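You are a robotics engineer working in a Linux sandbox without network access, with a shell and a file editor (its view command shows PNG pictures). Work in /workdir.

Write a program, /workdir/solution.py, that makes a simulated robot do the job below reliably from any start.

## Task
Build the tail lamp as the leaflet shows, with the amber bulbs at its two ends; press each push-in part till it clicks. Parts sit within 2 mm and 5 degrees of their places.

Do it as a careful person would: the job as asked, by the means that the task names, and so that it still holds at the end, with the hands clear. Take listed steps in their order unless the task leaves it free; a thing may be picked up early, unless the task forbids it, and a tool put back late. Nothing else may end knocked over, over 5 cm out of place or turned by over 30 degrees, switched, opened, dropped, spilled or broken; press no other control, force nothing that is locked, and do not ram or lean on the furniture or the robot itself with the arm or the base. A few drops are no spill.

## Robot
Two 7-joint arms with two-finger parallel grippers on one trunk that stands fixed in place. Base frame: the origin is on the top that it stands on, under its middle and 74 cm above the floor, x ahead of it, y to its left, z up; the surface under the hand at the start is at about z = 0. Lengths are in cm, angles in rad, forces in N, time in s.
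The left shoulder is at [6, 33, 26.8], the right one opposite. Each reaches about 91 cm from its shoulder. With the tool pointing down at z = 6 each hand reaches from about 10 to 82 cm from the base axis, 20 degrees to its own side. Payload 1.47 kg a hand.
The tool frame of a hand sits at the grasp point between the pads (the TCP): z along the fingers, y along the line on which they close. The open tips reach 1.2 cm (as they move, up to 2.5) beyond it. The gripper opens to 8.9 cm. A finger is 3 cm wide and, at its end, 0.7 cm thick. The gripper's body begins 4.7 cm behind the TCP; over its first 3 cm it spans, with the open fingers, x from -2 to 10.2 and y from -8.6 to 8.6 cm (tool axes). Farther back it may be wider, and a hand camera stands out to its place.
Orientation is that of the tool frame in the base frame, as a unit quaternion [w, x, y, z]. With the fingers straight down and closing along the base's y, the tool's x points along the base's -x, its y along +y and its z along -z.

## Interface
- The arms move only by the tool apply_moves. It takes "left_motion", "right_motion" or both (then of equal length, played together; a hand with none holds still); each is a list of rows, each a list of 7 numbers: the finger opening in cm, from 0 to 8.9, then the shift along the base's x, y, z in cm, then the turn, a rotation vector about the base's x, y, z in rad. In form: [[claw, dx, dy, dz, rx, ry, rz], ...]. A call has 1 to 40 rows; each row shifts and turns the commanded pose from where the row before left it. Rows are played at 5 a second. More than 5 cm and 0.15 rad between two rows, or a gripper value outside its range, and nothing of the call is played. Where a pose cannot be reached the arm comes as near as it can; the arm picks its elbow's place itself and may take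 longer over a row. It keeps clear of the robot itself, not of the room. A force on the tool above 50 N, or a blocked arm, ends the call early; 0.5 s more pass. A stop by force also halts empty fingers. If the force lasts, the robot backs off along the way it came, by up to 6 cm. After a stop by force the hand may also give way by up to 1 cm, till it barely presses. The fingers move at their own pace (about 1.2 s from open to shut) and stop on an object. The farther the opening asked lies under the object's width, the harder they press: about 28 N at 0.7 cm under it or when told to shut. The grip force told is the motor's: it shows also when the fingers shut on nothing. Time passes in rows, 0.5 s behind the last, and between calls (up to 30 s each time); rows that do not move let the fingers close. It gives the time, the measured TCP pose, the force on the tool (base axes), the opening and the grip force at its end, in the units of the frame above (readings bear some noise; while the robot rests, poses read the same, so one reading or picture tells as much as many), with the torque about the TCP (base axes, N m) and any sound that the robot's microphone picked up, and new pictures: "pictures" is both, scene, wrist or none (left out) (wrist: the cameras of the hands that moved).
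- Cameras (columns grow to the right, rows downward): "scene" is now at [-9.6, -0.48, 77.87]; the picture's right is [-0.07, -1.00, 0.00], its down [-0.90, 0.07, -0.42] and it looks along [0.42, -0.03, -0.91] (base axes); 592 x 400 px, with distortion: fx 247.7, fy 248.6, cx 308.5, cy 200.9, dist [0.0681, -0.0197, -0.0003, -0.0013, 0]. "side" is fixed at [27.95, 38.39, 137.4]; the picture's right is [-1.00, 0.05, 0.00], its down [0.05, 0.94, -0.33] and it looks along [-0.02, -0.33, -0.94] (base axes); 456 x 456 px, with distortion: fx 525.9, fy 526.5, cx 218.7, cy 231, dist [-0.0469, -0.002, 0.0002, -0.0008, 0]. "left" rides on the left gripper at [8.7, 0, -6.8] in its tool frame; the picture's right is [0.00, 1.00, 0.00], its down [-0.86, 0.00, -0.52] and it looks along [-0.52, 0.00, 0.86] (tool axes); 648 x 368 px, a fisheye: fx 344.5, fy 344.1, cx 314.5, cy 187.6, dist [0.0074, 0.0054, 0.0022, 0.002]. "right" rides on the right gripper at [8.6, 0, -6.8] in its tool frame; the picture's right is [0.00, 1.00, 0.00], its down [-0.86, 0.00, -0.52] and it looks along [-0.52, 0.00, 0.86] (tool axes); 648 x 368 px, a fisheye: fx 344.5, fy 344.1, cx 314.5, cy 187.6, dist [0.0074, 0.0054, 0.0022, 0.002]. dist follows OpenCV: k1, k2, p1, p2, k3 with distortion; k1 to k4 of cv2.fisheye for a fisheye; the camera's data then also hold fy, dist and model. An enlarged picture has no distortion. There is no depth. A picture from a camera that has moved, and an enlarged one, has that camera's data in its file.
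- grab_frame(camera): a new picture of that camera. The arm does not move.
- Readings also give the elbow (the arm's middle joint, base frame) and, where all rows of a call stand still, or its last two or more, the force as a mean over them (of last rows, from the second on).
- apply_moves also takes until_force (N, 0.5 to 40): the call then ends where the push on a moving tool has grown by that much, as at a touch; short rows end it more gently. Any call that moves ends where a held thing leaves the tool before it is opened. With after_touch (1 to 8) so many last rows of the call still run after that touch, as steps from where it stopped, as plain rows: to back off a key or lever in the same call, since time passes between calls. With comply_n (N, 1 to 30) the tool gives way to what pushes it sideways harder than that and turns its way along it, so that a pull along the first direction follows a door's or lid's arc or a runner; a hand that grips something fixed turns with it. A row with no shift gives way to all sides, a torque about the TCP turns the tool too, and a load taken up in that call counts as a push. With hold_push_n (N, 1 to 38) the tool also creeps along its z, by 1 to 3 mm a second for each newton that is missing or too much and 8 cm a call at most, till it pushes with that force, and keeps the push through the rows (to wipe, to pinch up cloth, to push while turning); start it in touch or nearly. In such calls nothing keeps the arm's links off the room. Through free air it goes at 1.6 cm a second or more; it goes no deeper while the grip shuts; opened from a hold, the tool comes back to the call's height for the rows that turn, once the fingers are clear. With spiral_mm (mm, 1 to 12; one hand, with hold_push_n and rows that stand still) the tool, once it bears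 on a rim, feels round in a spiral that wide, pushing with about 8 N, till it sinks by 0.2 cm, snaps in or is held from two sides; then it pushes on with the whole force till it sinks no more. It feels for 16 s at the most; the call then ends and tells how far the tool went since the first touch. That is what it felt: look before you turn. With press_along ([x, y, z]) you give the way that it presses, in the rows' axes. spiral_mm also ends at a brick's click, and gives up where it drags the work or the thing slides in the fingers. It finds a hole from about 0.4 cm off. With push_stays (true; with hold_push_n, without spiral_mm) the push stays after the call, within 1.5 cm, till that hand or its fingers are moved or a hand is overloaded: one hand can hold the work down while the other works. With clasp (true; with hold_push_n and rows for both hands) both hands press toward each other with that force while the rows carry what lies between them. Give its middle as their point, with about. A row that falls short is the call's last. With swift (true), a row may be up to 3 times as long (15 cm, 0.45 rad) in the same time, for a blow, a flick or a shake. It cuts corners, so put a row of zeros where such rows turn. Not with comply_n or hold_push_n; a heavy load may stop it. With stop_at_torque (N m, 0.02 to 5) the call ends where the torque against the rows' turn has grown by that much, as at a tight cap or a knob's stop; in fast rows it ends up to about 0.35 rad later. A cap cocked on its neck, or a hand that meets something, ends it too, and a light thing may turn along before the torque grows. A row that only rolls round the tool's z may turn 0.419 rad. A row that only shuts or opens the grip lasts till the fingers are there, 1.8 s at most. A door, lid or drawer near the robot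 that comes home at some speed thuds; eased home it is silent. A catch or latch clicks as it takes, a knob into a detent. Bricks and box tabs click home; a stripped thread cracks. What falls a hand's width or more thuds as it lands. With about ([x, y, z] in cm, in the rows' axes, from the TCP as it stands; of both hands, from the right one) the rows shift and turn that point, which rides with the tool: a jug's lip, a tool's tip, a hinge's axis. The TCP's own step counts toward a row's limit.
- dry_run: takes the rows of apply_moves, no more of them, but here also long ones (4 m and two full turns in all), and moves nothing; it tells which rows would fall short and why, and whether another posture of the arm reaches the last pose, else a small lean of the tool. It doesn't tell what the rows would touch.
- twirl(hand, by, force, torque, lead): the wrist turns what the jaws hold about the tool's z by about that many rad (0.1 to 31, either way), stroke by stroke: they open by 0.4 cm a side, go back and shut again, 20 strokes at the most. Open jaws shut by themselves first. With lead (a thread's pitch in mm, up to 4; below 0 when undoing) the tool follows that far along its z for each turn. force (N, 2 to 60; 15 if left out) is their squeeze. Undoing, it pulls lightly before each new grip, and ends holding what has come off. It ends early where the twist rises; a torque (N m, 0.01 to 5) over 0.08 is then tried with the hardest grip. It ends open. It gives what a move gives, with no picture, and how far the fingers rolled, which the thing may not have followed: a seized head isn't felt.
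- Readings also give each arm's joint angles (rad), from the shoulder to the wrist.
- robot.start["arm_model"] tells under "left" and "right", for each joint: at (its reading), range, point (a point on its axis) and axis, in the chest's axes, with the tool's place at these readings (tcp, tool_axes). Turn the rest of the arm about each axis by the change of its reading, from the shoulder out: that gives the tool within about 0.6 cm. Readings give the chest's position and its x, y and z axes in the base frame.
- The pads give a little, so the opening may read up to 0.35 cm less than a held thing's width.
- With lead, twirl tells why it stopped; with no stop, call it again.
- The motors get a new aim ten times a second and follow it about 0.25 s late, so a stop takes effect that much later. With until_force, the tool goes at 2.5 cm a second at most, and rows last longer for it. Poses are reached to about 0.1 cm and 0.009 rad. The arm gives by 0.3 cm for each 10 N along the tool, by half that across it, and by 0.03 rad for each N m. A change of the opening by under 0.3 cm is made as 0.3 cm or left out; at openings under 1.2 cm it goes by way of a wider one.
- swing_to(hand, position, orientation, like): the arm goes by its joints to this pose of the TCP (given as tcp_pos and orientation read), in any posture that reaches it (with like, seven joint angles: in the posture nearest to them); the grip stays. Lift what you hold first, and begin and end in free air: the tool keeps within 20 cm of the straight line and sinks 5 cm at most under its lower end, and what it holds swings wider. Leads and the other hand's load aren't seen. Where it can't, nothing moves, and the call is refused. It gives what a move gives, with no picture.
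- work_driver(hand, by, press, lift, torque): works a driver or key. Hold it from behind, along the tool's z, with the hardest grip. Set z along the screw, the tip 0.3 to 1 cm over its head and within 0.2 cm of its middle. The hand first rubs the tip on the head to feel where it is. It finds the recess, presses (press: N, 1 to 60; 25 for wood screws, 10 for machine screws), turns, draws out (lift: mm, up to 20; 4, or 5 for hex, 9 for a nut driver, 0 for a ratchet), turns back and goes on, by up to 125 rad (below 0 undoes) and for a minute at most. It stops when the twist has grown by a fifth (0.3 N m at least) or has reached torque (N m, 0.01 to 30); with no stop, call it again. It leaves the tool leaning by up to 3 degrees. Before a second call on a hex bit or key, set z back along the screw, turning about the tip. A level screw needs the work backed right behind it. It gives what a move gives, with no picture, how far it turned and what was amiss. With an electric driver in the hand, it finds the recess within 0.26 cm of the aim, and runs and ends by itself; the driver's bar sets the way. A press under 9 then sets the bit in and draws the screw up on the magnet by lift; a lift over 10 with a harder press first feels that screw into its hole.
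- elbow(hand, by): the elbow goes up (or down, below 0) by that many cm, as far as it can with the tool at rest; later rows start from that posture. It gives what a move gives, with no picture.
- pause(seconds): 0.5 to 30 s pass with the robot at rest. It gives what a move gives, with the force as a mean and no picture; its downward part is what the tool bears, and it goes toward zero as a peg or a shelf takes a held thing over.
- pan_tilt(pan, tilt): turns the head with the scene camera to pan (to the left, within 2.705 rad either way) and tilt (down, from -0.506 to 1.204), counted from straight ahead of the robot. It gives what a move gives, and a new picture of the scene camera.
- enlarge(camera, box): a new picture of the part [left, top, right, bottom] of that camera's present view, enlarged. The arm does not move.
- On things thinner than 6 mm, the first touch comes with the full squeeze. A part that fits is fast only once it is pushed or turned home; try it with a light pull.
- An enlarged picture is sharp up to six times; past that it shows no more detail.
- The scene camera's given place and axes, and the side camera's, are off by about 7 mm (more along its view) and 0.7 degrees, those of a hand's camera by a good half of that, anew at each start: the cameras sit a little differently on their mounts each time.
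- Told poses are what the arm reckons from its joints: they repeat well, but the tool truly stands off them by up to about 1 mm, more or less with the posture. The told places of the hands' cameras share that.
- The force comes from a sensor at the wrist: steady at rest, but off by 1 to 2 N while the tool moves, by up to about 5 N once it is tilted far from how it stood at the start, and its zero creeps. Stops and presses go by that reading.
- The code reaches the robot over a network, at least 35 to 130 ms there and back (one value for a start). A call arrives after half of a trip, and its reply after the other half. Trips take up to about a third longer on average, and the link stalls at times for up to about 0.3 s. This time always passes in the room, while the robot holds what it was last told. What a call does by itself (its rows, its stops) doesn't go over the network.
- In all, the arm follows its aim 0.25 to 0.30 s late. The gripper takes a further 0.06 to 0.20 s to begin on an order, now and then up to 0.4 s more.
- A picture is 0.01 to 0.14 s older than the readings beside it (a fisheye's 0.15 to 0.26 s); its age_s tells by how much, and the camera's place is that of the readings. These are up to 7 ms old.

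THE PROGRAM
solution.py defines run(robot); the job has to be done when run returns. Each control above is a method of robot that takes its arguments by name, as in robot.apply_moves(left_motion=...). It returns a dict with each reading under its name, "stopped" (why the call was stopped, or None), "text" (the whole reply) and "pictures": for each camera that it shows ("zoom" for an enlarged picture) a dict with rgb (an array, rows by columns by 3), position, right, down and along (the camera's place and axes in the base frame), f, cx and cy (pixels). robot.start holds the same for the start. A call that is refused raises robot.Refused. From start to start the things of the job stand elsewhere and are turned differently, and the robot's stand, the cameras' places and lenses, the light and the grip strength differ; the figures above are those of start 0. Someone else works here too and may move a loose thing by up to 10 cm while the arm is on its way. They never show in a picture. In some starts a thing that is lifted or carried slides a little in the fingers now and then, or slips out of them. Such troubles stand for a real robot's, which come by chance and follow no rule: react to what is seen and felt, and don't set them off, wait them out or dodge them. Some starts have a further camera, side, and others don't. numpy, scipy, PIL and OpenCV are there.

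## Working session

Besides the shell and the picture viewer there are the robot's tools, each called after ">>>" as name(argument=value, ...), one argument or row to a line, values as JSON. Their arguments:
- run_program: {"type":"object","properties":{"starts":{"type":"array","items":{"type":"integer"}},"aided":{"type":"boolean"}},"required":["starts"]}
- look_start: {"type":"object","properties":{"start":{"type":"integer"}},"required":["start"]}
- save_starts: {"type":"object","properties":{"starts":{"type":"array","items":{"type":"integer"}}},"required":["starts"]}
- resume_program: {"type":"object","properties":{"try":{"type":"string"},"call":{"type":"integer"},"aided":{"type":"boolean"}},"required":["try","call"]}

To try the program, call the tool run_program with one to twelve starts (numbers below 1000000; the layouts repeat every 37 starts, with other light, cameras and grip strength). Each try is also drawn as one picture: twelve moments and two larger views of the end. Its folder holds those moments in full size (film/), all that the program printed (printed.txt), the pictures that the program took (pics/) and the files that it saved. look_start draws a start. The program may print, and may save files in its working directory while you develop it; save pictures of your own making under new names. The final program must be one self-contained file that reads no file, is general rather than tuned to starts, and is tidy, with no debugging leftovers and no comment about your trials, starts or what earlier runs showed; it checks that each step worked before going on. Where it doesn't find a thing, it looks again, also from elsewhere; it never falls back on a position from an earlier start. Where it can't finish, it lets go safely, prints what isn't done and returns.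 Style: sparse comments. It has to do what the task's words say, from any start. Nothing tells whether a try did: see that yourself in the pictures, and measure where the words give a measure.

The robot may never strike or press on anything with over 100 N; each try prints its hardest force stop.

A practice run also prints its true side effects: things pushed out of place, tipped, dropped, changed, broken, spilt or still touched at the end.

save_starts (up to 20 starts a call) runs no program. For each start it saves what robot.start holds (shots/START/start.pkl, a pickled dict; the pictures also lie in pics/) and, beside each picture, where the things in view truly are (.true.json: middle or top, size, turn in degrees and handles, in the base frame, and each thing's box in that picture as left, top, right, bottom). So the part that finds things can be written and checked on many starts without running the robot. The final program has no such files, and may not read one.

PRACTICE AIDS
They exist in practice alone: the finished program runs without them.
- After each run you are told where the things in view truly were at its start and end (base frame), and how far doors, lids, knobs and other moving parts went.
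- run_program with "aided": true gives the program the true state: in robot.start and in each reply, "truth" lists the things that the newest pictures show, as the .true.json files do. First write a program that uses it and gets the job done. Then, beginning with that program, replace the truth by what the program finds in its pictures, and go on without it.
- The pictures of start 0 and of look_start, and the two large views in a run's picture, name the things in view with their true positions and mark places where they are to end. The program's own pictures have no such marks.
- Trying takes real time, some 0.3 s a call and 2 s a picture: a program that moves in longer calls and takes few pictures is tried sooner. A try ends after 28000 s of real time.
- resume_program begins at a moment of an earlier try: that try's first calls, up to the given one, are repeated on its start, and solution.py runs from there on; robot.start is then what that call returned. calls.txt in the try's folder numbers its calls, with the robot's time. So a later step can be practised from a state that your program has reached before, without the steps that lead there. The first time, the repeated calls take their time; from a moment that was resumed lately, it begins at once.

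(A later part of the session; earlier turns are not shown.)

```bash
cd /workdir && cat src/h_job.py
```

```text
# ---------------------------------------------------------------- the job

ALL_ROUND = np.radians(np.arange(-180, 180, 10))
TAPS = [(s * x, y) for x, ys in ((0.16, [0]), (0.08, [0.14, -0.14]), (0.32, [0]), (0.24, [0.14, -0.14])) for y in ys for s in (1, -1)]


class Job(Cell):
    @staticmethod
    def choose(arm, terrain, planning):
        """The arm to use and its plan. The other arm is asked only if this one has no good plan, or has had trouble."""
        plans = []
        for hand in (arm, arm.other):
            plan = planning(Planner(hand, terrain))
            if plan:
                plans.append((plan[0], hand, plan[1:]))
                if plan[0] < 5 and not arm.shunned:
                    break
        return min(plans, key=lambda p: p[0], default=(0, arm, None))[1:]

    def pick(self, arm, part, grasp, width):
        kind, T = part.kind, part.pose @ grasp
        self.use(arm).rise()
        arm.grip(width + 0.7)
        way = way_out(T)
        slow = max((move(part.pose, kind.shape.corners) @ way).max() - (move(T, arm.tips) @ way).min(), 0) + 0.6
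        arm.hover(T, way, slow)
        if arm.descend(T, slow, way) > 0.35:
            raise Trouble(f"the fingers met something beside the {kind.name}", part.middle)
        arm.grip(max(width - kind.squeeze, 0))
        if not width - 0.45 < arm.width < width + 0.3 or not arm.squeezing:
            arm.grip(max(width, arm.width) + 0.7)
            raise Trouble(f"the fingers missed the {kind.name}", part.middle)
        self.loose.remove(part)
        held = inv(arm.tool) @ part.pose
        held[1, 3] -= move(held, kind.shape.middle)[1]
        arm.part, arm.span = Part(kind, held, 0.7), arm.width
        arm.rise()

    def study_hold(self, arm):
        """Measures how the part sits in the fingers, against the bare table."""
        arm.rise()
        terrain, part = self.terrain(), arm.part
        aim, radius = unit(move(inv(CAMERA), part.middle)), part.kind.shape.radius
        between = (arm.tool[:3, 3] + self.housing[:3, 3]) / 2
        for spot in terrain.spots(self.room, arm.side, between, min(1.5 * radius + 1, 6), 4):
            stands = Planner(arm, terrain).viewpoints(spot, 22, 1, aim)
            if stands:
                arm.swing(stands[0])
                break
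        self.call("pause", seconds=0.5)
        found = find_held(self.picture(arm, move(arm.tool, part.middle), radius + 1), arm, True)
        if found.score < 0.2:
            raise Trouble(f"the {part.kind.name} is not seen in the fingers")
        arm.part = found
        if hold_depth(found, arm.span) < 0.05:
            raise Trouble(f"the {part.kind.name} has slid to the fingertips")

    def set_down(self, arm, T):
        arm.hover(T)
        arm.descend(shifted(T, -0.6 * Z), 1.6)
        self.loose.append(arm.release(1.0))
        arm.rise()

    def stagings(self, arm, terrain, kind, slopes):
        """Ways in which a part may lie on open stretches of the table, with its top toward the arm first."""
        near = arm.tool[:3, 3] if arm.part else (ZONES[arm.side] + move(self.housing, Z)) / 2
        spots = terrain.spots(self.room, arm.side, near, kind.shape.radius + 2.5, 10)
        for slope in slopes:
            shares = 6 if 0 < slope < 3 else 1
            for some, share in product((spots[:5], spots[5:]), range(shares)):
                for spot in some:
                    ends = resting(kind, spot, slope)
                    toward = ends[:, :3, 2] @ unit((SHOULDER[arm.side] - spot) * (1, 1, 0))
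                    yield np.array_split(ends[np.argsort(-toward)], shares)[share]

    def put_aside(self, arm):
        """Lays the held part on the bare table, as nearly as it rests by itself."""
        part, terrain = arm.part, self.terrain()
        level = pose(R=turn(Z * (part.yaw if part.kind.round else np.round(part.yaw * 4 / TAU) * TAU / 4)))
        planner = Planner(arm, terrain)
        for raised in (0, 0.5):
            for ends in self.stagings(arm, terrain, part.kind, part.kind.rests + (0, 0.5, 1.0, 1.5, 2.2, np.pi)):
                tools = pose(Z * raised) @ ends @ level @ inv(part.pose)
                plan = planner.place(tools, arm.span)
                if plan:
                    self.set_down(arm, tools[plan[1]])
                    return
        raise Trouble(f"there is no room to put the {part.kind.name} down")

    def restage(self, arm, part, seat=None):
        """Moves a part to where it can be taken for its seat, or at least stands it up further; tells whether there is a way."""
        kind, terrain = part.kind, self.terrain(part)
        slopes = [s for s in (*kind.rests, np.pi) if -0.35 < tilt(part.pose) - s < 1.8] or kind.rests[:1]
        present = [s for s in (*kind.rests[1:], np.pi) if abs(tilt(part.pose) - s) < 0.5][:1]

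        def leads_on(planner, staged):
            steeper = [s for s in kind.rests if 0.1 < tilt(staged.pose) - s < 1.8]
            return (any(planner.carry(staged, resting(kind, staged.middle * (1, 1, 0), s), ALL_ROUND) for s in steeper)
                    or planner.direct(staged, self.housing @ seat))

        def staging(planner, slopes, makeshift):
            plans, next_planners = [], (planner, Planner(planner.arm.other, terrain))
            for ends in self.stagings(planner.arm, terrain, kind, slopes):
                plan = planner.carry(part, ends, ALL_ROUND, makeshift=makeshift)
                if plan:
                    useful = seat is None or any(leads_on(p, Part(kind, plan[3])) for p in next_planners)
                    plans.append((plan[0] + 2 * tilt(plan[3]) + (0 if useful else self.random.uniform(20, 25)), *plan[1:]))
                    if sum(1 if p[0] < 20 else 0.08 for p in plans) > 2.5:
                        break
            return min(plans, key=lambda p: p[0], default=None)

        arm, plan = self.choose(arm, terrain, lambda planner: staging(planner, slopes, False))
        if not plan and kind.end:
            arm, plan = self.choose(arm, terrain, lambda planner: staging(planner, present, True))
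        if plan:
            grasp, width, end = plan
            self.pick(arm, part, grasp, width)
            self.set_down(arm, end @ grasp)
            self.loose[-1].tries = part.tries
        return bool(plan)

    def shove(self, arm, part):
        """Pushes a part into the open with the fingertips; tells whether there is a way."""
        terrain = self.terrain()
        arm, plan = self.choose(arm, self.terrain(part), lambda planner: planner.shove(part, terrain))
        if plan:
            T, push, on_top = plan
            self.use(arm).rise()
            arm.grip(0)
            arm.hover(T)
            end = shifted(T, -0.5 * Z * on_top)
            if bool(arm.descend(end, part.top - move(end, Z * fingertip(0))[2] + 1)) != on_top:
                raise Trouble(f"the {part.kind.name} does not lie as it was seen", part.middle)
            options = dict(hold_push_n=4, press_along=[0, 0, -1], comply_n=6) if on_top else dict(until_force=5)
            arm.rows(steps(T, shifted(T, push), 0.2, 30) + [REST], **options)
            part.pose = shifted(part.pose, 0.75 * (arm.tool - T)[:3, 3] * (1, 1, 0))
            arm.shunned.append(T)
            arm.rise()
        return bool(plan)

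    def make_room(self, arm, part):
        """By turns, forgets what was taken to stand round a part, or gets it away from what keeps the fingers from it."""
        def apart(other):
            return norm(other.middle - part.middle) - other.kind.shape.radius - part.kind.shape.radius

        if part.tries % 2:
            reach = part.kind.shape.radius + 2
            patch = patch_of(part.middle[:2] - reach, part.middle[:2] + reach)[0]
            self.relief[patch] = np.minimum(self.relief[patch], TRAY_TOP)
            self.doubtful = [other for other in self.doubtful if apart(other) > 3]
            return
        if self.shove(arm, part):
            return
        for other in sorted((p for p in self.loose if p is not part and apart(p) < 5), key=apart)[:3]:
            if self.restage(self.inspect(other)[0], other):
                return
        raise Trouble(f"the fingers find no way to the {part.kind.name}")

    def line_up(self, arm, seat, twist):
        """Brings the held part over its seat, by what the camera shows of both.

        Gives the tool's pose with the part home, and whether the fingers have room to go that far."""
        kind, lost = arm.part.kind, False
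        for attempt in range(6):
            planner = Planner(arm, self.terrain())
            ends = seat @ (about_z(2, twist) if kind.marks else about_z(24, arm.part.yaw))
            for short in np.array([0, 0.3, 0.55]) * kind.depth:
                tools = pose(Z * short) @ self.housing @ ends @ inv(arm.part.pose)
                plan = planner.place(tools, arm.span)
                if plan:
                    break
            else:
                raise Trouble(f"the {kind.name} cannot be fitted as it is held")
            k = plan[1]
            arm.hover(tools[k])
            self.call("pause", seconds=0.5)
            view = self.picture(arm, (move(self.housing, seat[:3, 3]) + move(arm.tool, arm.part.middle)) / 2, kind.shape.radius + 6)
            if attempt < 2 and find_held(view, arm, False) is not arm.part:
                self.study_hold(arm)
                continue
            covered = [(kind.shape, arm.tool @ arm.part.pose)] + [p.thing for p in self.parts]
            seen, score = refit_housing([view.without(covered, 0.1)], self.housing, seat[:3, 3])
            if score < 0.25 and not lost:
                self.refind_housing(arm)
                lost = True
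                continue
            seen = seen if score > 0.25 else self.housing
            self.housing, T = flat_on_table(seen), seen @ ends[k] @ inv(arm.part.pose)
            error = difference(tools[k], shifted(T, Z * short))
            if norm(error[:3]) < 0.4 and norm(error[3:]) < 0.06:
                return T, not short
        raise Trouble(f"the {kind.name} does not line up with its seat")

    def clicked(self, kind, heard):
        """Whether the part has clicked home since that many sounds were heard. Cups and collars do not click."""
        return kind not in (CUP, COLLAR) and self.sounds[heard:][-1:] == ["snap"]

    @staticmethod
    def tap_in(arm, T, inside):
        """Taps round the seat till a soft part sinks in; a spiral would wring it in the fingers."""
        across = unit(np.cross(T[:3, 1], Z))
        for x, y in TAPS:
            arm.rows([np.r_[0.35 * Z, 0, 0, 0], REST])
            arm.descend(shifted(T, x * across + y * np.cross(Z, across) - 0.4 * Z), arm.part.kind.depth + 0.6, pace=0.07)
            if arm.tool[2, 3] < inside:
                return

    def insert(self, arm, seat):
        """Sets the held part into its seat and lets go; tells whether it has clicked."""
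        kind, heard = arm.part.kind, len(self.sounds)
        for twist in (0, 0.12, -0.12) if kind.round and kind.marks else (0, 0):
            T, roomy = self.line_up(arm, seat, twist)
            inside = T[2, 3] + min(0.5 * kind.depth, 0.45) + (0.05 if kind in (RELAY, GROMMET) else 0.16)
            if not arm.descend(shifted(T, -0.55 * Z), max(kind.depth, 0 if kind.round else 1.8) + 1.05, pace=0.1):
                continue
            if arm.tool[2, 3] > inside and kind is GROMMET:
                self.tap_in(arm, T, inside)
            elif arm.tool[2, 3] > inside:
                arm.push(8, spiral_mm=3)
            if arm.tool[2, 3] < inside and (kind not in BULBS or norm((arm.tool - T)[:2, 3]) < 0.45):
                firm = roomy and T[2, 2] < -0.97 and kind not in (CUP, GROMMET, COLLAR)
                arm.push(kind.force if firm else 5, comply_n=2)
                arm.release()
                self.loose.append(Part(kind, self.housing @ seat))
                arm.rise()
                return self.clicked(kind, heard)
            self.study_hold(arm)
        raise Trouble(f"the {kind.name} does not find its seat")

    def press(self, arm, part, seat):
        """Presses a part with the shut fingers; tells whether it is home. One that should have clicked has to be looked at first."""
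        kind = part.kind
        top, asides, heard = move(self.housing @ seat, Z * kind.height), (0, 0.4, -0.4, 0.8, -0.8), len(self.sounds)
        tools = np.concatenate([pose(top) @ about_z(24) @ pose(R=DOWN) @ pose((x, 0, 0.15 - fingertip(0))) for x in asides])
        for _ in range(3):
            extra = 0.6 * np.repeat(np.square(asides), 24) + 0.1 * norm(tools[:, :3, 0] - arm.tool[:3, 0])
            arm, plan = self.choose(arm, self.terrain(), lambda planner: planner.place(pose(0.35 * Z) @ tools, 0, extra))
            if not plan:
                raise Trouble(f"the fingers find no way to press the {kind.name}")
            T = tools[plan[0]]
            self.use(arm).rise()
            arm.grip(0)
            arm.hover(T)
            touched = arm.descend(shifted(T, -0.5 * Z), kind.depth + 1.6)
            pressed = touched and arm.tool[2, 3] < T[2, 3] + 0.6 * min(kind.depth, 1) + 0.1 and arm.push(kind.force + 2, comply_n=2)
            over = arm.tool[2, 3] - T[2, 3]
            arm.rise()
            if self.clicked(kind, heard) or pressed or not touched:
                trusted, part.pressed = part.pressed or kind is COLLAR, True
                return self.clicked(kind, heard) or trusted and abs(over) < 0.3
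            arm.shunned.append(T)
        return False

    def standing_out(self, part, seat, views):
        """How far a part that is in its seat stands out from home; None if it is not in its seat."""
        if norm(part.pose[:3, 3] - move(self.housing, seat[:3, 3])) > 1.5:
            return None
        seen, score = refit_housing([view.without([part.thing], 0.1) for view in views], self.housing, seat[:3, 3])
        off = inv((seen if score > 0.15 else self.housing) @ seat) @ part.pose
        seated = norm(off[:2, 3]) < 0.3 and off[2, 3] < 0.6 * part.kind.depth and tilt(off) < 0.17
        return off[2, 3] + tilt(off) * part.kind.half.max() if seated else None

    def work_on(self, kind, seat):
        """One round of work toward filling a seat; tells whether it is filled."""
        if kind in self.dropped or not any(p.kind is kind for p in self.loose):
            self.search(kind)
        place = move(self.housing, seat[:3, 3])
        part = min((p for p in self.loose if p.kind is kind), key=lambda p: (norm(p.middle - place) > 4, p.tries, -p.score))
        part.tries += 1
        arm, views = self.inspect(part)
        proud, plan = self.standing_out(part, seat, views), None
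        if proud is None or proud > 0.25 and part.pressed:
            arm, plan = self.choose(arm, self.terrain(part), lambda planner: planner.direct(part, self.housing @ seat))
        if plan:
            self.pick(arm, part, *plan[:2])
            self.study_hold(arm)
            clicked, part = self.insert(arm, seat), self.loose[-1]
            home = clicked or kind is not CUP and self.press(arm, part, seat)
        elif proud is not None:
            part.pose = self.housing @ seat
            home = kind is CUP or self.press(arm, part, seat)
        else:
            if not self.restage(arm, part, seat):
                self.make_room(arm, part)
            return False
        if home:
            self.loose.remove(part)
        return home

    def free_hands(self):
        for arm in self.arms.values():
            try:
                arm.rise()
                if arm.part:
                    self.put_aside(arm)
            except Trouble as trouble:
                print(f"Putting a part down: {trouble}.")
                if arm.part:
                    for _ in range(8):
                        if arm.descend(shifted(arm.aim, -3 * Z), 3):
                            break
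                    self.loose.append(arm.release())
                arm.rise()

    def recover(self, trouble):
        """Notes the pose that gave trouble, empties the hands and looks again at what has changed."""
        for arm in self.arms.values():
            arm.shunned, arm.goal = arm.shunned + [arm.goal] * (arm.goal is not None), None
        for _ in range(2):
            try:
                self.free_hands()
                if trouble.place is not None:
                    self.survey(trouble.place, 30)
                return
            except Trouble as further:
                print(f"Recovering: {further}.")

    def persist(self, step, tries):
        for _ in range(tries):
            try:
                if step() is not False:
                    return True
            except Trouble as trouble:
                print(f"Trying again: {trouble}.")
                self.recover(trouble)
        return False

    def build(self):
        """Does the job, and returns what is left of it."""
        todo = [(kind, seat) for kind in LEAFLET_ORDER for seat in kind.seats]
        if not self.persist(self.get_bearings, 3):
            return todo
        for side in ("right", "left"):
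            self.persist(lambda: self.survey(ZONES[side], 40, [k for k in LEAFLET_ORDER if k.side == side]), 2)
        while todo and self.persist(lambda: bool(self.work_on(*todo[0])), 20):
            self.fitted.append(Part(*todo.pop(0)))
            for arm in self.arms.values():
                arm.shunned, arm.goal = [], None
        return todo


def run(robot):
    job = Job(robot)
    left = job.build()
    for arm in job.arms.values():
        job.persist(arm.park, 2)
    print("Not fitted: " + ", ".join(kind.name for kind, _ in left) + "." if left else "The tail lamp is built.")
```

```bash
cd /workdir && cat src/c_cues.py src/c_view.py src/d_parts.py
```

```text
# ---------------------------------------------------------------- colour cues (of the logarithms of red, green and blue)

def light(r, g, b):
    return (r + g + b) / 3


def shade(r, g, b):
    return -light(r, g, b)


def warmth(r, g, b):
    """Alike for the table and the trays, zero for grey."""
    return 0.8 * r - 0.2 * g - 0.6 * b


def green(r, g, b):
    return ramp(g - (r + b) / 2, 0.07, 0.12) * ramp(g - r, 0.06, 0.12) * ramp(g - b, -0.02, 0.04)


def grey(r, g, b):
    return ramp(warmth(r, g, b), -0.13, 0.0) * ramp(warmth(r, g, b), 0.2, 0.08) * ramp(light(r, g, b), 3.9, 4.3)


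def glass(r, g, b):
    return 0.7 * grey(r, g, b) + 0.5 * ramp(light(r, g, b), 4.4, 5.4) * ramp(warmth(r, g, b), 0.2, 0.08)


def black(r, g, b):
    return ramp(light(r, g, b), 4.85, 4.15) * ramp(warmth(r, g, b), -0.09, -0.03) * ramp(warmth(r, g, b), 0.25, 0.12)


def amber(r, g, b):
    return ramp(r - g + 0.55 * (b - g), 0.06, 0.22) * ramp(g - b - 0.3 * (r - g), -0.05, 0.1)


def red(r, g, b):
    return ramp(r - g, 0.1, 0.5) * ramp(b - g + 0.45 * (r - g), -0.05, 0.08)


def blue(r, g, b):
    return ramp(b - r, 0.2, 0.6)


def brass(r, g, b):
    return ramp(r - b, -0.05, 0.5)


def zinc(r, g, b):
    return ramp(r - b, -0.02, 0.22) * ramp(r - g + 0.35 * (b - g), 0.05, -0.01)


def wood(r, g, b):
    return ramp(r - b, 0.08, 0.25) * ramp(r - g + 0.55 * (b - g), 0.3, 0.18)


# ---------------------------------------------------------------- pictures

class View:
    """An enlarged picture. Colours are kept as logarithms, so that a shadow only shifts them."""

    def __init__(self, picture, mount=np.eye(4), white=np.zeros(3)):
        U, _, W = np.linalg.svd(np.c_[picture["right"], picture["down"], picture["along"]])
        self.told = pose(picture["position"], U @ W)
        self.pose = self.told @ mount
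        self.f, self.centre = picture["f"], np.array([picture["cx"], picture["cy"]])
        self.size = np.array(picture["rgb"].shape[1::-1])
        self.tone = (np.log(cv2.GaussianBlur(picture["rgb"].astype(np.float32), (0, 0), 0.8) + 10) - white).astype(np.float32)
        self.free = np.ones(self.tone.shape[:2], np.uint8)
        self.maps = {}

    @property
    def eye(self):
        return self.pose[:3, 3]

    def project(self, points, camera=None):
        seen = move(inv(self.pose if camera is None else camera), points)
        return self.f * seen[..., :2] / np.maximum(seen[..., 2:], 0.5) + self.centre

    def scale(self, point):
        """Pixels to the centimetre at that point."""
        return self.f / max((point - self.eye) @ self.pose[:3, 2], 0.5)

    def ground(self, pixels, z=0.0):
        rays = np.c_[(np.atleast_2d(pixels) - self.centre) / self.f, np.ones(len(np.atleast_2d(pixels)))] @ self.pose[:3, :3].T
        return self.eye + rays * (z - self.eye[2]) / np.minimum(rays[:, 2:], -0.05)

    def map(self, cue):
        if cue not in self.maps:
            self.maps[cue] = cue(*np.moveaxis(self.tone, 2, 0)).astype(np.float32)
        return self.maps[cue]

    def sees(self, pixels):
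        return sample(self.free, pixels, cv2.BORDER_CONSTANT) > 0

    def without(self, things, margin):
        """The same view, less what these things (shapes with their poses) take up."""
        view = copy.copy(self)
        view.free = self.free.copy()
        for shape, T in things:
            clouds = [move(T, s.corners) for s in shape.solids]
            ahead = [c[(c - self.eye) @ self.pose[:3, 2] > 0.5] for c in clouds]
            taken = paint(np.zeros_like(self.free), [self.project(c) for c in ahead if len(c)])
            if taken.any():
                reach = min(1 + int(margin * self.scale(move(T, shape.middle))), 40)
                view.free &= 1 - cv2.dilate(taken, np.ones((2 * reach + 1,) * 2, np.uint8))
        return view


def sample(image, pixels, border=cv2.BORDER_REPLICATE):
    flat = np.asarray(pixels, np.float32).reshape(-1, 2)
    padded = np.resize(flat, (len(flat) // 512 + 1, 512, 2)) if len(flat) else np.zeros((1, 512, 2), np.float32)
    values = cv2.remap(image, padded, None, cv2.INTER_LINEAR, borderMode=border)
    return values.reshape(-1, *image.shape[2:])[:len(flat)].reshape(np.shape(pixels)[:-1] + image.shape[2:])


def paint(image, clouds, value=1):
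    for cloud in clouds:
        cv2.fillConvexPoly(image, cv2.convexHull(np.round(np.clip(cloud, -4000, 4000) * 16).astype(np.int32)), value, cv2.LINE_8, 4)
    return image


def blur(image, sigma):
    return cv2.GaussianBlur(image, (0, 0), sigma)


def ramp(value, zero, one):
    return np.clip((value - zero) / (one - zero), 0, 1)


def balance(views):
    """The tint and level that bring the table to its standard green."""
    r, g, b = np.vstack([view.tone[::4, ::4].reshape(-1, 3) for view in views]).T
    green = (r - g < -0.12) & (b - g < -0.05) & (g > 3.8)
    return np.array([np.median((r - g)[green]) + 0.23, 0, np.median((b - g)[green]) + 0.15]) + np.percentile(g[green], 90) - 5


class Match:
    """The picture's edges nearest to those that a shape at T would show; with a cue, where that cue drops outward."""

    def __init__(self, view, shape, T, reach, cue=None):
        self.view = view
        scale = view.scale(move(T, shape.middle))
        points, ways = shape.edges(move(inv(T), view.eye), max(shape.radius / 60, 4 / scale), bool(cue))
        pixels = view.project(move(T, points))
        ways = unit(view.project(move(T, points + 0.01 * ways)) - pixels)
        seen = view.sees(pixels)
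        self.points, pixels, ways = points[seen], pixels[seen], ways[seen]
        self.normals = np.c_[-ways[:, 1], ways[:, 0]]
        self.reach = max(reach * scale, 1.5)
        across = np.arange(-np.ceil(self.reach) - 1.5, np.ceil(self.reach) + 1.6, 0.5)
        lines = pixels[:, None] + across[:, None] * self.normals[:, None]
        profile = sum(sample(view.map(cue) if cue else view.tone, lines + k * ways[:, None]) for k in (-1.5, 0, 1.5)) / 3
        step = profile[:, 4:] - profile[:, :-4]
        steep = np.maximum(step, 0) if cue else np.sqrt(step.mean(2) ** 2 + 4 * step.var(2))
        across = across[3:-3]
        peaks = (steep[:, 1:-1] >= steep[:, 2:]) & (steep[:, 1:-1] > steep[:, :-2])
        liking = peaks * np.sqrt(np.minimum(steep[:, 1:-1], 0.5)) * np.exp(-0.5 * (across / (0.6 * self.reach)) ** 2)
        row, k = np.arange(len(pixels)), liking.argmax(1)
        a, b, c = steep[row, k], steep[row, k + 1], steep[row, k + 2]
        self.offsets = across[k] + np.clip(0.25 * (a - c) / np.minimum(a - 2 * b + c, -1e-6), -0.5, 0.5)
        self.targets = pixels + self.offsets[:, None] * self.normals
        self.weights = ramp(b, 0.012, 0.07) * (liking.max(1) > 0)

    def errors(self, T, camera=None):
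        return ((self.view.project(move(T, self.points), camera) - self.targets) * self.normals).sum(1)


def solve(errors, matches, spread, start=None, gain=0.3):
    """Robust least squares for a step whose parts are expected within spread of zero."""
    x = np.zeros(len(spread)) if start is None else start
    weights = np.concatenate([m.weights for m in matches])
    reach = np.concatenate([np.full(len(m.weights), m.reach) for m in matches])
    base = errors(x)
    J = np.stack([(errors(x + 1e-4 * e) - base) / 1e-4 for e in np.eye(len(x))], 1)
    step, prior = np.zeros(len(x)), 1 / np.square(spread)
    for k in range(7):
        width = np.maximum(reach / (1.2 + 0.6 * k), 0.6)
        w = gain * weights / (1 + ((base + J @ step) / width) ** 2) ** 2
        step = -np.linalg.solve(J.T @ (J * w[:, None]) + np.diag(prior), J.T @ (w * base) + prior * x)
    return x + step


def fit(views, looks, T, spread, reaches, about=None, swell=1e-5, doubt=0.0):
    """Moves shapes, each with its cue, onto the pictures' edges.

    The spread is in the axes of the pose about. swell is the share by which the shapes' size may be off,
    doubt the distance by which whole stretches of their edges may."""
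    middle = pose(looks[0][0].middle)
    about = T @ middle if about is None else about
    held = inv(about) @ T

    def errors(x):
        swollen = nudged(about, x[:6]) @ held @ middle @ np.diag([1 + x[6]] * 3 + [1]) @ inv(middle)
        return np.concatenate([m.errors(swollen) for m in matches])

    x = np.zeros(7)
    for reach in reaches:
        matches = [Match(view, shape, nudged(about, x[:6]) @ held, reach, cue) for view in views for shape, cue in looks]
        shown = sum(m.weights.sum() for m in matches)
        x = solve(errors, matches, np.r_[spread, swell], x, 1 / (3.3 + shown / 12 * (doubt * views[0].scale(T[:3, 3])) ** 2))
    return nudged(about, x[:6]) @ held


def agreement(views, looks, T, within=0.05):
    """The share of the shapes' edges that the pictures show."""
    matches = [Match(view, shape, T, 2 * within, cue) for view in views for shape, cue in looks]
    shown = np.concatenate([m.weights * np.exp(-(2 * m.offsets / m.reach) ** 2) for m in matches])
    return shown.sum() / max(len(shown), 20)


# ---------------------------------------------------------------- the parts (origin: the middle of the foot; z up when fitted)

class Kind:
    """One sort of part.

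    colours and marks are shapes, each with the cue that it shows: the first find the part, the second tell
    its twins apart (poses with one outline). body is what the fingers take: half sizes along x and y (one
    radius if round), bottom and top; stem is the same for one that stands on its head, and end the half size of
    the ends of one that may be taken between them. entry is the height of the foot where it meets the mouth of its seat. rests are the slopes at which it may be put down, and flips
    the poses upside down that look much like it. pitch is the best lean of the fingers to its axis, slant the
    greatest (in degrees) with which it is fitted, bite the least depth of a grasp, and force what it takes to click."""

    def __init__(self, name, side, shape, colours, body, seats, entry, marks=(), twins=(), rests=(0,),
                 squeeze=0.8, pitch=0.0, slant=50, force=30, stem=None, end=None, flips=(), bite=0.3):
        self.name, self.side, self.shape, self.colours, self.marks, self.twins = name, side, shape, colours, list(marks), twins
        self.half, self.low, self.top = np.resize(body[:-2], 2), body[-2], body[-1]
        self.round, self.stem, self.end, self.flips, self.bite = len(body) == 3, stem, end, flips, bite
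        self.seats, self.depth = [pose(seat) for seat in seats], entry - seats[0][2]
        self.rests, self.squeeze, self.pitch, self.slant, self.force = rests, squeeze, pitch, slant, force
        self.height = shape.corners[:, 2].max()
        self.looks = colours + [(shape, None)]
        self.swell = 0.012 / self.half.min()


def spins(n):
    return [pose(R=turn(Z * yaw)) for yaw in np.arange(n) * TAU / 2 / n]


def cup_kind():
    bowl, rim = lathe((1.5, 0), (2.4, 0.9), (2.4, 1.8)), lathe((2.4, 1.77), (2.4, 1.8))
    shape = Shape([bowl], [ring(2.4, 1.8), ring(2.27, 1.8), ring(1.27, 0.3)], clear=1)
    return Kind("reflector cup", "left", shape, [(Shape([bowl]), grey), (Shape([rim], hidden=[bowl - 0.05 * Z]), grey)],
                (2.4, 0.9, 1.8), [(x, 0, FLOOR) for x in SOCKETS], 3.8, rests=(0, 0.7, 1.25, 1.7))


def bulb_kind(name, cue, wedge, r, top, filament, seats, entry):
    neck = wedge[2]
    dome = [(r * np.cos(a), top - r * (1 - np.sin(a))) for a in np.linspace(0, 1.5, 7)]
    bulb, base = lathe((0.81 * r, neck), (r, neck + 0.43 * r), *dome, n=32), block(*wedge[:2], 0, neck, r=0.04)
    (x0, z0), (x1, z1), (_, z2) = filament
    thread = wire([(x0, 0, z0), (x1, 0, z1), (0, 0, z2), (-x1, 0, z1), (-x0, 0, z0)], 0.021)
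    stub = lathe((wedge[0] * 0.7, 0), (wedge[0] * 0.7, neck), n=12)
    colours = [(Shape([bulb, stub] if cue is glass else [bulb]), cue)]
    marks = [(Shape([base], [oblong(*wedge, r=0.04)], clear=1), None), (Shape(thread, clear=4), shade)]
    return Kind(name, "left", Shape([bulb], hidden=[base], clear=2), colours, (r, neck + 0.43 * r, top - 0.87 * r),
                seats, entry, marks, spins(36), (0, TAU / 4), slant=10, force=21, end=0.25, flips=[pose(Z * (neck + top), DOWN)])


def lens_kind(name, cue, hx, hy, top, ribs, seats):
    r = 0.27
    box = np.vstack([oblong(hx, hy, 0, r=0.5)] + [oblong(hx - inset, hy - inset, top - r + r * np.sin(a), r=0.5 - inset)
                                                  for a in np.linspace(0, TAU / 4, 4) for inset in [r - r * np.cos(a)]])
    bars = [block(0.15, hy - 0.55, top - 0.4, top - 0.3, x) for x in (np.arange(ribs) - (ribs - 1) / 2) * 0.6]
    size, middle = np.array([hx, hy, top / 2]), pose((0, 0, top / 2))
    turns = [R for R in Rotation.create_group("O").as_matrix() if np.abs(np.abs(R) @ size - size).max() < 0.35]
    twins = [middle @ pose(R=R) @ inv(middle) for R in turns if R[:, 0].sum() > 0]
    return Kind(name, "right", Shape([box]), [(Shape([box]), cue)], (hx, hy, 0.2, top - 0.4), seats, RIM,
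                [(Shape(bars, clear=ribs), light)], twins, rests=(0, TAU / 4))


def reflector_kind():
    pin, disc = lathe((0.3, 0), (0.35, 0.1), (0.35, 1.0), n=16), lathe((1.59, 1.0), (1.59, 1.77))
    face = lathe((1.5, 1.77), (1.5, 1.81), (0.7, 1.94))
    colours = [(Shape([face], hidden=[disc, pin]), red), (Shape([disc, pin], hidden=[face]), black)]
    return Kind("round reflector", "right", Shape([disc, face, pin]), colours, (1.59, 1.0, 1.77),
                [(s * PIN_X, LEDGE_Y, 1.8) for s in (-1, 1)], FLOOR, rests=(0.65, 1.25, 1.7))


def stud_kind(name, cue, stem, neck, head, top, bore, bevel, foot, entry, **handling):
    solids = [lathe((head - bevel, neck), (head, neck + bevel), (head, top - bevel), (head - bevel, top), n=32),
              lathe((stem - 0.06, 0), (stem, 0.08), (stem, neck), n=24)]
    shape = Shape(solids, [ring(head - bevel, top), ring(bore, top - bevel / 2), ring(bore, 0)])
    return Kind(name, "left", shape, [(Shape(solids), cue)], (head, neck + bevel, top - bevel),
                [(s * TAB_X, 0, foot) for s in (-1, 1)], entry, stem=([stem], 0.05, neck - 0.12), end=0.8 * stem, **handling)


def relay_kind():
    base, can = lathe((1.43, 1.02), (1.43, 1.52)), lathe((1.385, 1.52), (1.385, 4.07), (1.235, 4.22))
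    blades = [block(0.05, 0.3, 0, 1.02, x) for x in (-0.6, 0.6)]
    colours = [(Shape([can], hidden=[base]), blue), (Shape([base], hidden=[can]), black)]
    return Kind("relay", "right", Shape([can, base], [ring(1.235, 4.22), ring(1.43, 1.02)], blades), colours, (1.39, 1.52, 4.07),
                [(0, RELAY_Y, 2.38)], 3.29, [(Shape(blades, hidden=[base, can]), brass)], spins(36), (0, TAU / 4),
                pitch=-0.55, slant=30)


LARGE = ((0.66, 0.2, 0.9), 0.98, 3.8, ((0.19, 0.9), (0.39, 2.48), (0, 2.62)))
SMALL = ((0.41, 0.11, 0.7), 0.56, 2.5, ((0.11, 0.7), (0.22, 1.68), (0, 1.78)))
CUP, REFLECTOR, RELAY = cup_kind(), reflector_kind(), relay_kind()
AMBER = bulb_kind("amber bulb", amber, *LARGE, [(x, 0, 2.9) for x in SOCKETS[::3]], 3.8)
CLEAR = bulb_kind("clear bulb", glass, *LARGE, [(x, 0, 2.9) for x in SOCKETS[1:3]], 3.8)
SMALL_BULB = bulb_kind("small bulb", glass, *SMALL, [(0, LEDGE_Y, 2.9)], 3.6)
INDICATOR = lens_kind("indicator lens", grey, 2.9, 2.9, 4.5, 8, [(x, 0, 2.85) for x in SOCKETS[::3]])
RED_LENS = lens_kind("red lens", red, 5.7, 2.9, 4.5, 17, [(0, 0, 2.85)])
SMALL_LENS = lens_kind("small lens", grey, 2.1, 1.3, 3.2, 5, [(0, LEDGE_Y, 2.85)])
GROMMET = stud_kind("grommet", black, 0.66, 0.93, 1.1, 1.85, 0.43, 0.13, 1.45, TAB_TOP, rests=(0, 1.17, 1.75), squeeze=0.45, bite=0.5)
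COLLAR = stud_kind("steel collar", zinc, 0.4, 1.7, 0.8, 2.21, 0.28, 0.02, 1.6, 3.3, rests=(0, 1.33, 1.85))
BULBS = (AMBER, CLEAR, SMALL_BULB)
LEAFLET_ORDER = (CUP, *BULBS, INDICATOR, RED_LENS, SMALL_LENS, REFLECTOR, GROMMET, COLLAR, RELAY)
PLAINEST_FIRST = (RED_LENS, RELAY, AMBER, CUP, REFLECTOR, COLLAR, GROMMET, INDICATOR, SMALL_LENS, CLEAR, SMALL_BULB)


class Part:
    def __init__(self, kind, T, score=1.0):
        self.kind, self.pose, self.score = kind, T, score
        self.tries, self.pressed = 0, False

    @property
    def middle(self):
        return move(self.pose, self.kind.shape.middle)

    @property
    def top(self):
        return (self.kind.shape.corners @ self.pose[2, :3]).max() + self.pose[2, 3]

    @property
    def yaw(self):
        """Of a held part: the turn about its axis that brings the fingers' line onto y."""
        return np.arctan2(self.pose[1, 0], self.pose[1, 1])

    @property
    def thing(self):
        return self.kind.shape, self.pose

    def overlaps(self, other):
        return any(s.depth(move(inv(a.pose), b.middle[None]))[0] > -0.6 * min(b.kind.half.min(), 1.0)
                   for a, b in ((self, other), (other, self)) for s in a.kind.shape.solids)
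```

```bash
cd /workdir && cat src/d_find.py; cat dev/e13.py; cat dev/trace.py
```

```text
# ---------------------------------------------------------------- finding parts

def attitudes(kind):
    """Turns that sample every way in which the kind can lie."""
    found = []
    for slope in np.radians((0, 20, 40, 60, 76, 90, 110, 135, 160, 180) if kind.round else (0, 14, 35, 62, 90)):
        n = max(1, int((20 if kind.round else 18) * np.sin(slope) ** 0.7))
        for bearing in np.arange(n) * TAU / n:
            lean = turn(slope * np.array([np.cos(bearing), np.sin(bearing), 0]))
            yaws = [0] if kind.round else np.arange(12) * TAU / 24
            found += [lean @ turn(Z * yaw) for yaw in yaws]
    return np.array(found)


def blobs(views, kind, middle, half, count, top=4.4):
    """Places at which the views agree on a patch of the kind's colour and size."""
    size = min(kind.half.mean(), 2.5)
    step, found = max(0.2, size / 5), []
    for z in np.arange(0.5 * size, top, max(0.5, size / 2)):
        shown = []
        for view in views:
            plans = [plan_of(view, view.map(cue), middle, half, z, step) for _, cue in kind.colours]
            grid, _, seen = plans[0]
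            plan, weight = np.max([p[1] for p in plans], axis=0) * seen, seen.astype(np.float32)
            inner, outer = (blur(plan, s * size / step) / (blur(weight, s * size / step) + 0.02) for s in (0.45, 1.3))
            shown.append(np.where(seen, np.sqrt(np.maximum(inner - outer, 0)), np.nan))
        score = (np.nansum(shown, 0) / (np.isfinite(shown).sum(0) + 0.7)).astype(np.float32)
        peaks = (score >= cv2.dilate(score, np.ones((5, 5)))) & (score > 0.1)
        found += zip(score[peaks], map(tuple, grid[peaks]))
    places = []
    for _, place in sorted(found, reverse=True):
        if len(places) < count and all(norm(np.subtract(place, p) * (1, 1, 0.4)) > 1.1 * size + 0.3 for p in places):
            places.append(place)
    return np.array(places).reshape(-1, 3)


def band(images):
    n = images.shape[-1]
    fine, wide = (np.exp(-0.5 * (np.subtract.outer(np.arange(n), np.arange(n)) / s) ** 2, dtype=np.float32) for s in (0.9, 3.0))
    fine, wide = fine / fine.sum(1, keepdims=True), wide / wide.sum(1, keepdims=True)
    return fine @ images @ fine.T - wide @ images @ wide.T


def likeness(view, kind, turns, place, offsets):
    """How well the view's colours match the kind, for each turn of it and each offset of its middle from place."""
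    size, slack, fill = 40, 10, 13
    zoom = fill / kind.shape.radius / view.scale(place)
    origin = view.project(place)
    ticks = (np.arange(size + 2 * slack) - (size - 1) / 2 - slack) / zoom
    pixels = origin + np.stack(np.meshgrid(ticks, ticks), -1)
    seen = view.sees(pixels).astype(np.float32)
    share = seen[20:-20, 20:-20].mean()
    if share < 0.5:
        return 0, 0
    match, energy = 0, 1e-6
    for shape, cue in kind.colours:
        patch = sample(blur(view.map(cue), 0.4 / zoom) if zoom < 0.7 else view.map(cue), pixels)
        patch = band(np.where(seen > 0, patch, np.median(patch[seen > 0]))) * seen
        masks = np.zeros((len(turns), size, size), np.uint8)
        spots = [place + np.einsum("nij,kj->nki", turns, s.corners - kind.shape.middle) for s in shape.solids]
        clouds = [(view.project(p) - origin) * zoom * 0.97 + (size - 1) / 2 for p in spots]
        far = np.argsort([-norm(p.mean(1) - view.eye) for p in spots], axis=0)
        for n, mask in enumerate(masks):
            for k in far[:, n]:
                paint(mask, [clouds[k][n]], int(shape.solids[k].drawn))
        masks = band(masks.astype(np.float32)).reshape(len(turns), -1)
        windows = np.lib.stride_tricks.sliding_window_view(patch, (size, size)).reshape(-1, size * size)
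        match, energy = match + masks @ windows.T, energy + (masks ** 2).sum(1)
    i, j = np.round((view.project(place + offsets) - origin) * zoom).astype(int).clip(-slack, slack).T + slack
    return (match / np.sqrt(energy * np.median(energy))[:, None])[:, j * (2 * slack + 1) + i], share


def guesses(views, kind, place, count):
    """The likeliest poses of a part of this kind near that place."""
    turns, r = attitudes(kind), kind.shape.radius
    steps = np.linspace(-0.54, 0.54, 13) * r
    offsets = np.stack(np.meshgrid(steps, steps, steps[::2] * 1.3), -1).reshape(-1, 3)
    found = [likeness(view, kind, turns, place, offsets) for view in views]
    if sum(share for _, share in found) < min(1.5, 0.7 * len(views)):
        return []
    score = sum(np.tanh(1.3 * s) for s, _ in found) / (sum(share for _, share in found) + 0.3)
    bottom = (turns[:, 2] @ (kind.shape.corners - kind.shape.middle).T).min(1)[:, None] + place[2] + offsets[:, 2]
    score = score * ramp(bottom, -0.5 - 0.2 * r, -0.2) * (1 + 0.02 * turns[:, 2, 2:])
    chosen = []
    for n in np.argsort(-score.max(1)):
        if all(turns[n, :, 2] @ T[:3, 2] < 0.85 for _, T in chosen):
            chosen.append((score[n].max(), pose(place + offsets[score[n].argmax()] - turns[n] @ kind.shape.middle, turns[n])))
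            if len(chosen) == count:
                break
    return [(s, T) for s, T in chosen if s > 0.75 * chosen[0][0]]


def coarseness(views, T):
    """The width of a pixel at the part, in cm."""
    return 1 / np.mean([view.scale(T[:3, 3]) for view in views])


def settle(views, kind, T, rough=True):
    """Fits a part to the views, and tells how well its outline shows there."""
    r, pixel = kind.shape.radius, coarseness(views, T)
    spin = 1e-4 if kind.round else 0.2
    if rough:
        T = fit(views, kind.colours, T, (0.3 * r,) * 3 + (0.25, 0.25, spin), (0.14 * r + 2 * pixel, 0.08 * r + 2 * pixel, 0.04 * r + 2 * pixel))
    T = fit(views, kind.looks, T, (0.2, 0.2, 0.2, 0.1, 0.1, spin / 2), (0.06 + 1.5 * pixel, 0.03 + 1.5 * pixel), swell=kind.swell)
    sunk = ramp(move(T, kind.shape.corners)[:, 2].min(), -0.7, -0.3)
    return Part(kind, T, sunk * agreement(views, kind.looks, T, 0.04 + pixel))


def best_twin(views, part):
    """Of the poses with one outline, takes the one at which the ribs, the wedge or the blades show."""
    kind, within = part.kind, 0.02 + coarseness(views, part.pose)
    poses = [part.pose @ twin for twin in kind.twins]
    if not kind.round:
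        poses = [fit(views, kind.colours, T, (0.2, 0.2, 0.2, 0.03, 0.03, 0.03), (0.3, 0.15)) for T in poses]
        poses = [fit(views, kind.colours + kind.marks, T, (0.1, 0.1, 0.1, 0.02, 0.02, 0.02), (0.15, 0.1)) for T in poses]
    scores = np.array([sum(agreement(views, [mark], T, within) for mark in kind.marks) for T in poses])
    if kind.round:
        scores = np.convolve(np.r_[scores[-1], scores, scores[0]], (0.25, 0.5, 0.25), "valid")
    else:
        scores += [0.04 * T[2, 2] for T in poses]
    part.pose = poses[scores.argmax()]
    if not kind.round:
        part.pose = fit(views, kind.looks, part.pose, (0.2, 0.2, 0.2, 0.05, 0.05, 0.05), (0.3, 0.2, 0.1, 0.06), swell=kind.swell)
    return scores.max()


def find(views, kind, places, known, hints=()):
    """Parts of this kind at these places that are none of the known ones, the clearest first."""
    starts = [g for place in places for g in guesses(views, kind, place, 3)]
    best = max([s for s, _ in starts], default=0)
    parts = []
    for s, T in starts + [(0.95 * best, T) for T in hints]:
        if s > max(0.4 * best, 0.08) and not any(Part(kind, T).overlaps(other) for other in known):
            parts.append(settle(views, kind, T))
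            parts[-1].raw = (s, parts[-1].score)
            parts[-1].score *= np.sqrt(s)
    found = []
    for part in sorted(parts, key=lambda p: -p.score):
        if not any(part.overlaps(other) for other in known + found):
            found.append(part)
    return found


def find_held(view, arm, thorough):
    """Fits the part that an arm holds; it can only have slid along the pads or turned between them.

    Unless thorough, the part is kept as it is where the view does not speak against that."""
    tool, part, kind = arm.tool, arm.part, arm.part.kind
    about = tool @ pose(np.clip(move(part.pose, Z * (kind.low + kind.top) / 2), (-1.2, 0, -1), (1.2, 0, fingertip(arm.span) - 0.3)))

    def attempt(step, spread, reaches):
        """The pose fitted from a start that far off, how well it shows, and how likely that makes it."""
        T = nudged(about, np.array(step, float)) @ inv(about) @ tool @ part.pose
        if len(reaches) > 3:
            T = fit([view], kind.colours, T, spread, reaches, about, 0.02, 0.03)
        T = fit([view], kind.looks, T, spread, reaches[-3:], about, 0.02, 0.03)
        score, moved = agreement([view], kind.looks, T, 0.06), inv(about) @ T @ inv(tool @ part.pose) @ about
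        return T, score, score - 0.5 * abs(moved[0, 3]) - 0.15 * abs(rotvec(moved[:3, :3])[1])

    still, slid = (0.06, 0.05, 0.08, 0.01, 0.05 if kind.round else 0.02, 0.01), (0.1, 0.05, 0.5, 0.01, 0.15, 0.01)
    T, score, _ = attempt(REST, still, (0.2, 0.1, 0.07))
    others = [attempt(REST, slid, (0.6, 0.35, 0.2, 0.1, 0.07))]
    if score < max(0.8 * part.score, 0.56):
        starts = [(x, z, 0) for x in (-0.35, 0, 0.35) for z in (-0.4, 0, 0.4, 0.8, 1.2, 1.6)]
        starts += [(0, z, pitch) for z in (0, 0.6) for pitch in (-0.35, 0.35, -0.8, 0.8)]
        others += [attempt((x, 0, z, 0, pitch, 0), slid, (0.4, 0.25, 0.12, 0.07)) for x, z, pitch in starts]
    better = max(others, key=lambda found: found[2])
    slipped = better[2] > score + 0.13
    found = Part(kind, *better[:2]) if slipped else Part(kind, T, score)
    if kind.round and kind.marks:
        turned = Part(kind, found.pose)
        if not thorough or best_twin([view], turned) > 0.3:
            T = fit([view], kind.marks, turned.pose, (0.04, 0.04, 0.04, 0.01, 0.01, 0.1), (0.08, 0.05, 0.03))
            twist = heading(inv(found.pose) @ T)
            found.pose, slipped = nudged(found.pose, np.r_[0, 0, 0, Z * twist]), slipped or abs(twist) > 0.04
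    if not thorough and not slipped:
        return part
    found.pose = inv(tool) @ found.pose
    return found
def run(robot):
    global _LOG
    _LOG = open('log.txt', 'w')
    job = Job(robot); job.housing = pose((40, 0, 0))
    l, r = job.arms['left'], job.arms['right']
    l.park(); r.park()
    out = []
    for opening in (2.0, 0.0):
      l.grip(opening)
      for az, lean, roll in ((0, .55, 0), (0.5, .55, 0), (0.5, .87, 0), (-0.6, .87, 0), (0, .6, 1.57), (0.9, 1.05, 0)):
        e = np.array([np.cos(az), np.sin(az), 0])
        R = turn(np.cross(Z, e) * lean) @ turn(Z * (az + np.pi + roll)) @ DOWN
        T = pose(np.array([7.65, 33, 1.8]) + 10 * e - R[:, 2] * fingertip(opening), R)
        try:
            l.hover(shifted(T, 2 * Z))
        except Trouble as t:
            out.append(f'{az},{lean}: {t}'); continue
        res = []
        for dz in (0, 1.0):
            S = shifted(T, dz * Z); first = steps(l.tool, S, 3, 5)
            text = robot.dry_run(**l.motion(first + [np.r_[-0.1 * e, 0, 0, 0]] * 35))['text']
            m = re.search(r'\(row (\d+): (.*?); short by ([\d.]+)', text)
            if m:
                k = int(m[1]) - len(first)
                res.append(f'{gap_of_hand(shifted(S, -0.1 * k * e)[None], opening)[0]:.2f}/{m[3]}/{m[2][-9:]}')
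            else: res.append('free')
        out.append(f'w{opening} {az},{lean},{roll}: ' + ' '.join(res))
    builtins.print('\n'.join(out))


# ---- development trace (never part of the final program)
import os, sys, resource, pickle, time, traceback, builtins
cv2.setNumThreads(1)
np.set_printoptions(precision=2, suppress=True, linewidth=200)
_LOG = None; _N = [0]; _PICS = []; _T0 = time.time(); _ALL = []; _SW = []
def _log(*a):
    builtins.print(*a, file=_LOG, flush=True)
def print(*a):
    _log('##', *a); _ALL.append(f'{_N[0]}:' + ' '.join(map(str, a)).replace('Trying again: ', ''))
def _p(T): return f'{T[:3,3]} t{np.degrees(tilt(T)):.0f} y{np.degrees(heading(T)):.0f}'
def _fmt(x):
    if isinstance(x, Part): return f'<{x.kind.name} {x.middle} t{np.degrees(tilt(x.pose)):.0f} y{np.degrees(heading(x.pose)):.0f} s{x.score:.2f}>'
    if isinstance(x, Kind): return x.name
    if isinstance(x, Arm): return x.side
    if isinstance(x, View): return f'V{getattr(x,"n","")}'
    if isinstance(x, np.ndarray): return '{' + _p(x) + '}' if x.shape == (4, 4) else str(x) if x.size < 8 else f'array{x.shape}'
    if isinstance(x, (list, tuple)): return '[' + ' '.join(_fmt(y) for y in x[:5]) + ']'
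    if isinstance(x, float): return f'{x:.2f}'
    return str(x)[:40]
_call = Cell.call
def _traced(self, name, **k):
    _N[0] += 1
    q0 = self.arms[k['hand']].joints if 'hand' in k else None
    try: return _call(self, name, **k)
    except self.robot.Refused as e:
        _log(f'  {_N[0]} {name} REFUSED', str(e)[:200]); raise
    finally:
        side = k.get('hand') or ('left' if 'left_motion' in k else 'right' if 'right_motion' in k else None)
        if name == 'swing_to': _SW.append((side, q0, k['like'], self.arms[side].joints, self.arms[side].other.joints))
        if not side and self.state['heard']: _log(f'  {_N[0]} {name} HEARD', self.state['heard'])
        if side:
            a = self.arms[side]; s = self.state
            o = ' '.join(f'{x}={y}' for x, y in k.items() if x in ('until_force', 'hold_push_n', 'spiral_mm'))
            d = np.sum(k[side + '_motion'], 0)[1:4] if name == 'apply_moves' else ''
            _log(f'  {_N[0]} {name[:5]} {side[0]} {d} {o} -> {a.tool[:3,3]} t{np.degrees(np.arccos(min(1,-a.tool[2,2]))):.0f} F{a.read("force")} w{a.width:.2f} g{a.read("grip_force"):.0f}', 'HEARD ' + str(s['heard']) if s['heard'] else '', 'STOP ' + s['stopped'].split(':', 1)[-1].split(';')[0].replace('the force on the tool changed by as much as was asked', 'touch')[:70] if s['stopped'] else '', s.get(f'the {side} tool went since the first touch', '') if 'spiral_mm' in k else '')
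        if name == 'enlarge':
            _PICS.append(dict(n=_N[0], cam=k['camera'], tag='', pic={x: y for x, y in self.state['pictures']['zoom'].items() if x != 'rgb'}, truth=self.state.get('truth')))
Cell.call = _traced
_picture = Cell.picture
def _tpicture(self, arm, target, radius):
    v = _picture(self, arm, target, radius); v.n = len(_PICS) - 1
    _PICS[-1].update(tag=sys._getframe(1).f_code.co_name + '/' + sys._getframe(2).f_code.co_name, mount=arm.mount, white=arm.white, tool=arm.tool, width=arm.width, housing=self.housing, leaflet=(self.room.leaflet, self.room.half),
                     held=arm.part and (arm.part.kind.name, arm.part.pose, arm.part.score), fits=[])
    return v
Cell.picture = _tpicture
def _wrap(owner, name, after=None):
    f = getattr(owner, name) if owner else globals()[name]
    def g(*a, **k):
        args = ' '.join(_fmt(x) for x in (a[1:] if owner else a[:2] if name == 'find' else a[:1] if name in ('find_held', 'refit_housing', 'best_twin') else a)); t = time.process_time()
        if owner in (Job, Cell): _log(f'> {name} {args}')
        r = f(*a, **k)
        extra = after(a, r) if after else ''
        if r is not None or extra or owner not in (Job, Cell): _log(f'< {name}', '' if owner in (Job, Cell) else args, '=', _fmt(r), extra or '', f'{time.process_time() - t:.1f}s')
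        return r
    setattr(owner, name, g) if owner else globals().__setitem__(name, g)
def _inspected(a, r):
    for v in r[1]: _PICS[v.n]['fits'].append((a[1].kind.name, a[1].pose))
    return _fmt(a[1])
def _surveyed(a, r):
    for p in _PICS[-4:]: p['fits'] = [(q.kind.name, q.pose) for q in a[0].loose]
    return '\n   ' + '\n   '.join(_fmt(p) for p in a[0].loose) + '\n   doubtful ' + ' '.join(_fmt(p) for p in a[0].doubtful)
def _held(a, r):
    _PICS[a[0].n]['fits'].append((r.kind.name, a[1].tool @ r.pose)); d = r.pose @ inv(a[1].part.pose)
    return f'moved {r.middle - a[1].part.middle} {rotvec(d[:3,:3])}'
def _housed(a, r):
    for v in a[0]: _PICS[v.n]['fits'].append(('housing', r[0]))
    return f'moved {move(r[0], a[2]) - move(a[1], a[2])} {difference(a[1], r[0])[5]:.3f}'
for _n in ('pick', 'insert', 'press', 'restage', 'make_room', 'shove', 'put_aside', 'work_on', 'standing_out', 'set_down'): _wrap(Job, _n)
_wrap(Job, 'line_up')
_wrap(Cell, 'inspect', _inspected); _wrap(Cell, 'survey', _surveyed); _wrap(Cell, 'search'); _wrap(Cell, 'refind_housing')
_wrap(Planner, 'direct', lambda a, r: r and f'pitch {np.degrees(np.arcsin(-r[1][2,0])):.0f} tip {r[1][:3,3] + r[1][:3,2] * fingertip(r[2])} pick tilt {np.degrees(np.arccos(min(1,-(a[1].pose @ r[1])[2,2]))):.0f}')
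_wrap(None, 'find', lambda a, r: ' '.join(f'{p.raw[0]:.2f}/{p.raw[1]:.2f}' for p in r[:6])); _wrap(None, 'find_held', _held); _wrap(None, 'refit_housing', _housed); _wrap(None, 'best_twin')
_wrap(None, 'calibrate', lambda a, r: r and f'{difference(np.eye(4), r[0])} agree {[round(agreement([v], [(HOUSING, None)], r[1]), 2) for v in a[0]]}')
_run = run
def run(robot):
    global _LOG
    _LOG = open('log.txt', 'w')
    try: _run(robot)
    except Exception:
        _log(traceback.format_exc()); _ALL.append(traceback.format_exc()[-700:])
    finally:
        pickle.dump(_PICS, open('log.pkl', 'wb')); pickle.dump(_SW, open('swings.pkl', 'wb'))
        builtins.print(f'{_N[0]} calls {len(_PICS)} pics {time.time() - _T0:.0f}s cpu {time.process_time():.0f}s {resource.getrusage(0).ru_maxrss >> 10}MB |', ' '.join(_ALL).replace('the ', '')[-600:])
```

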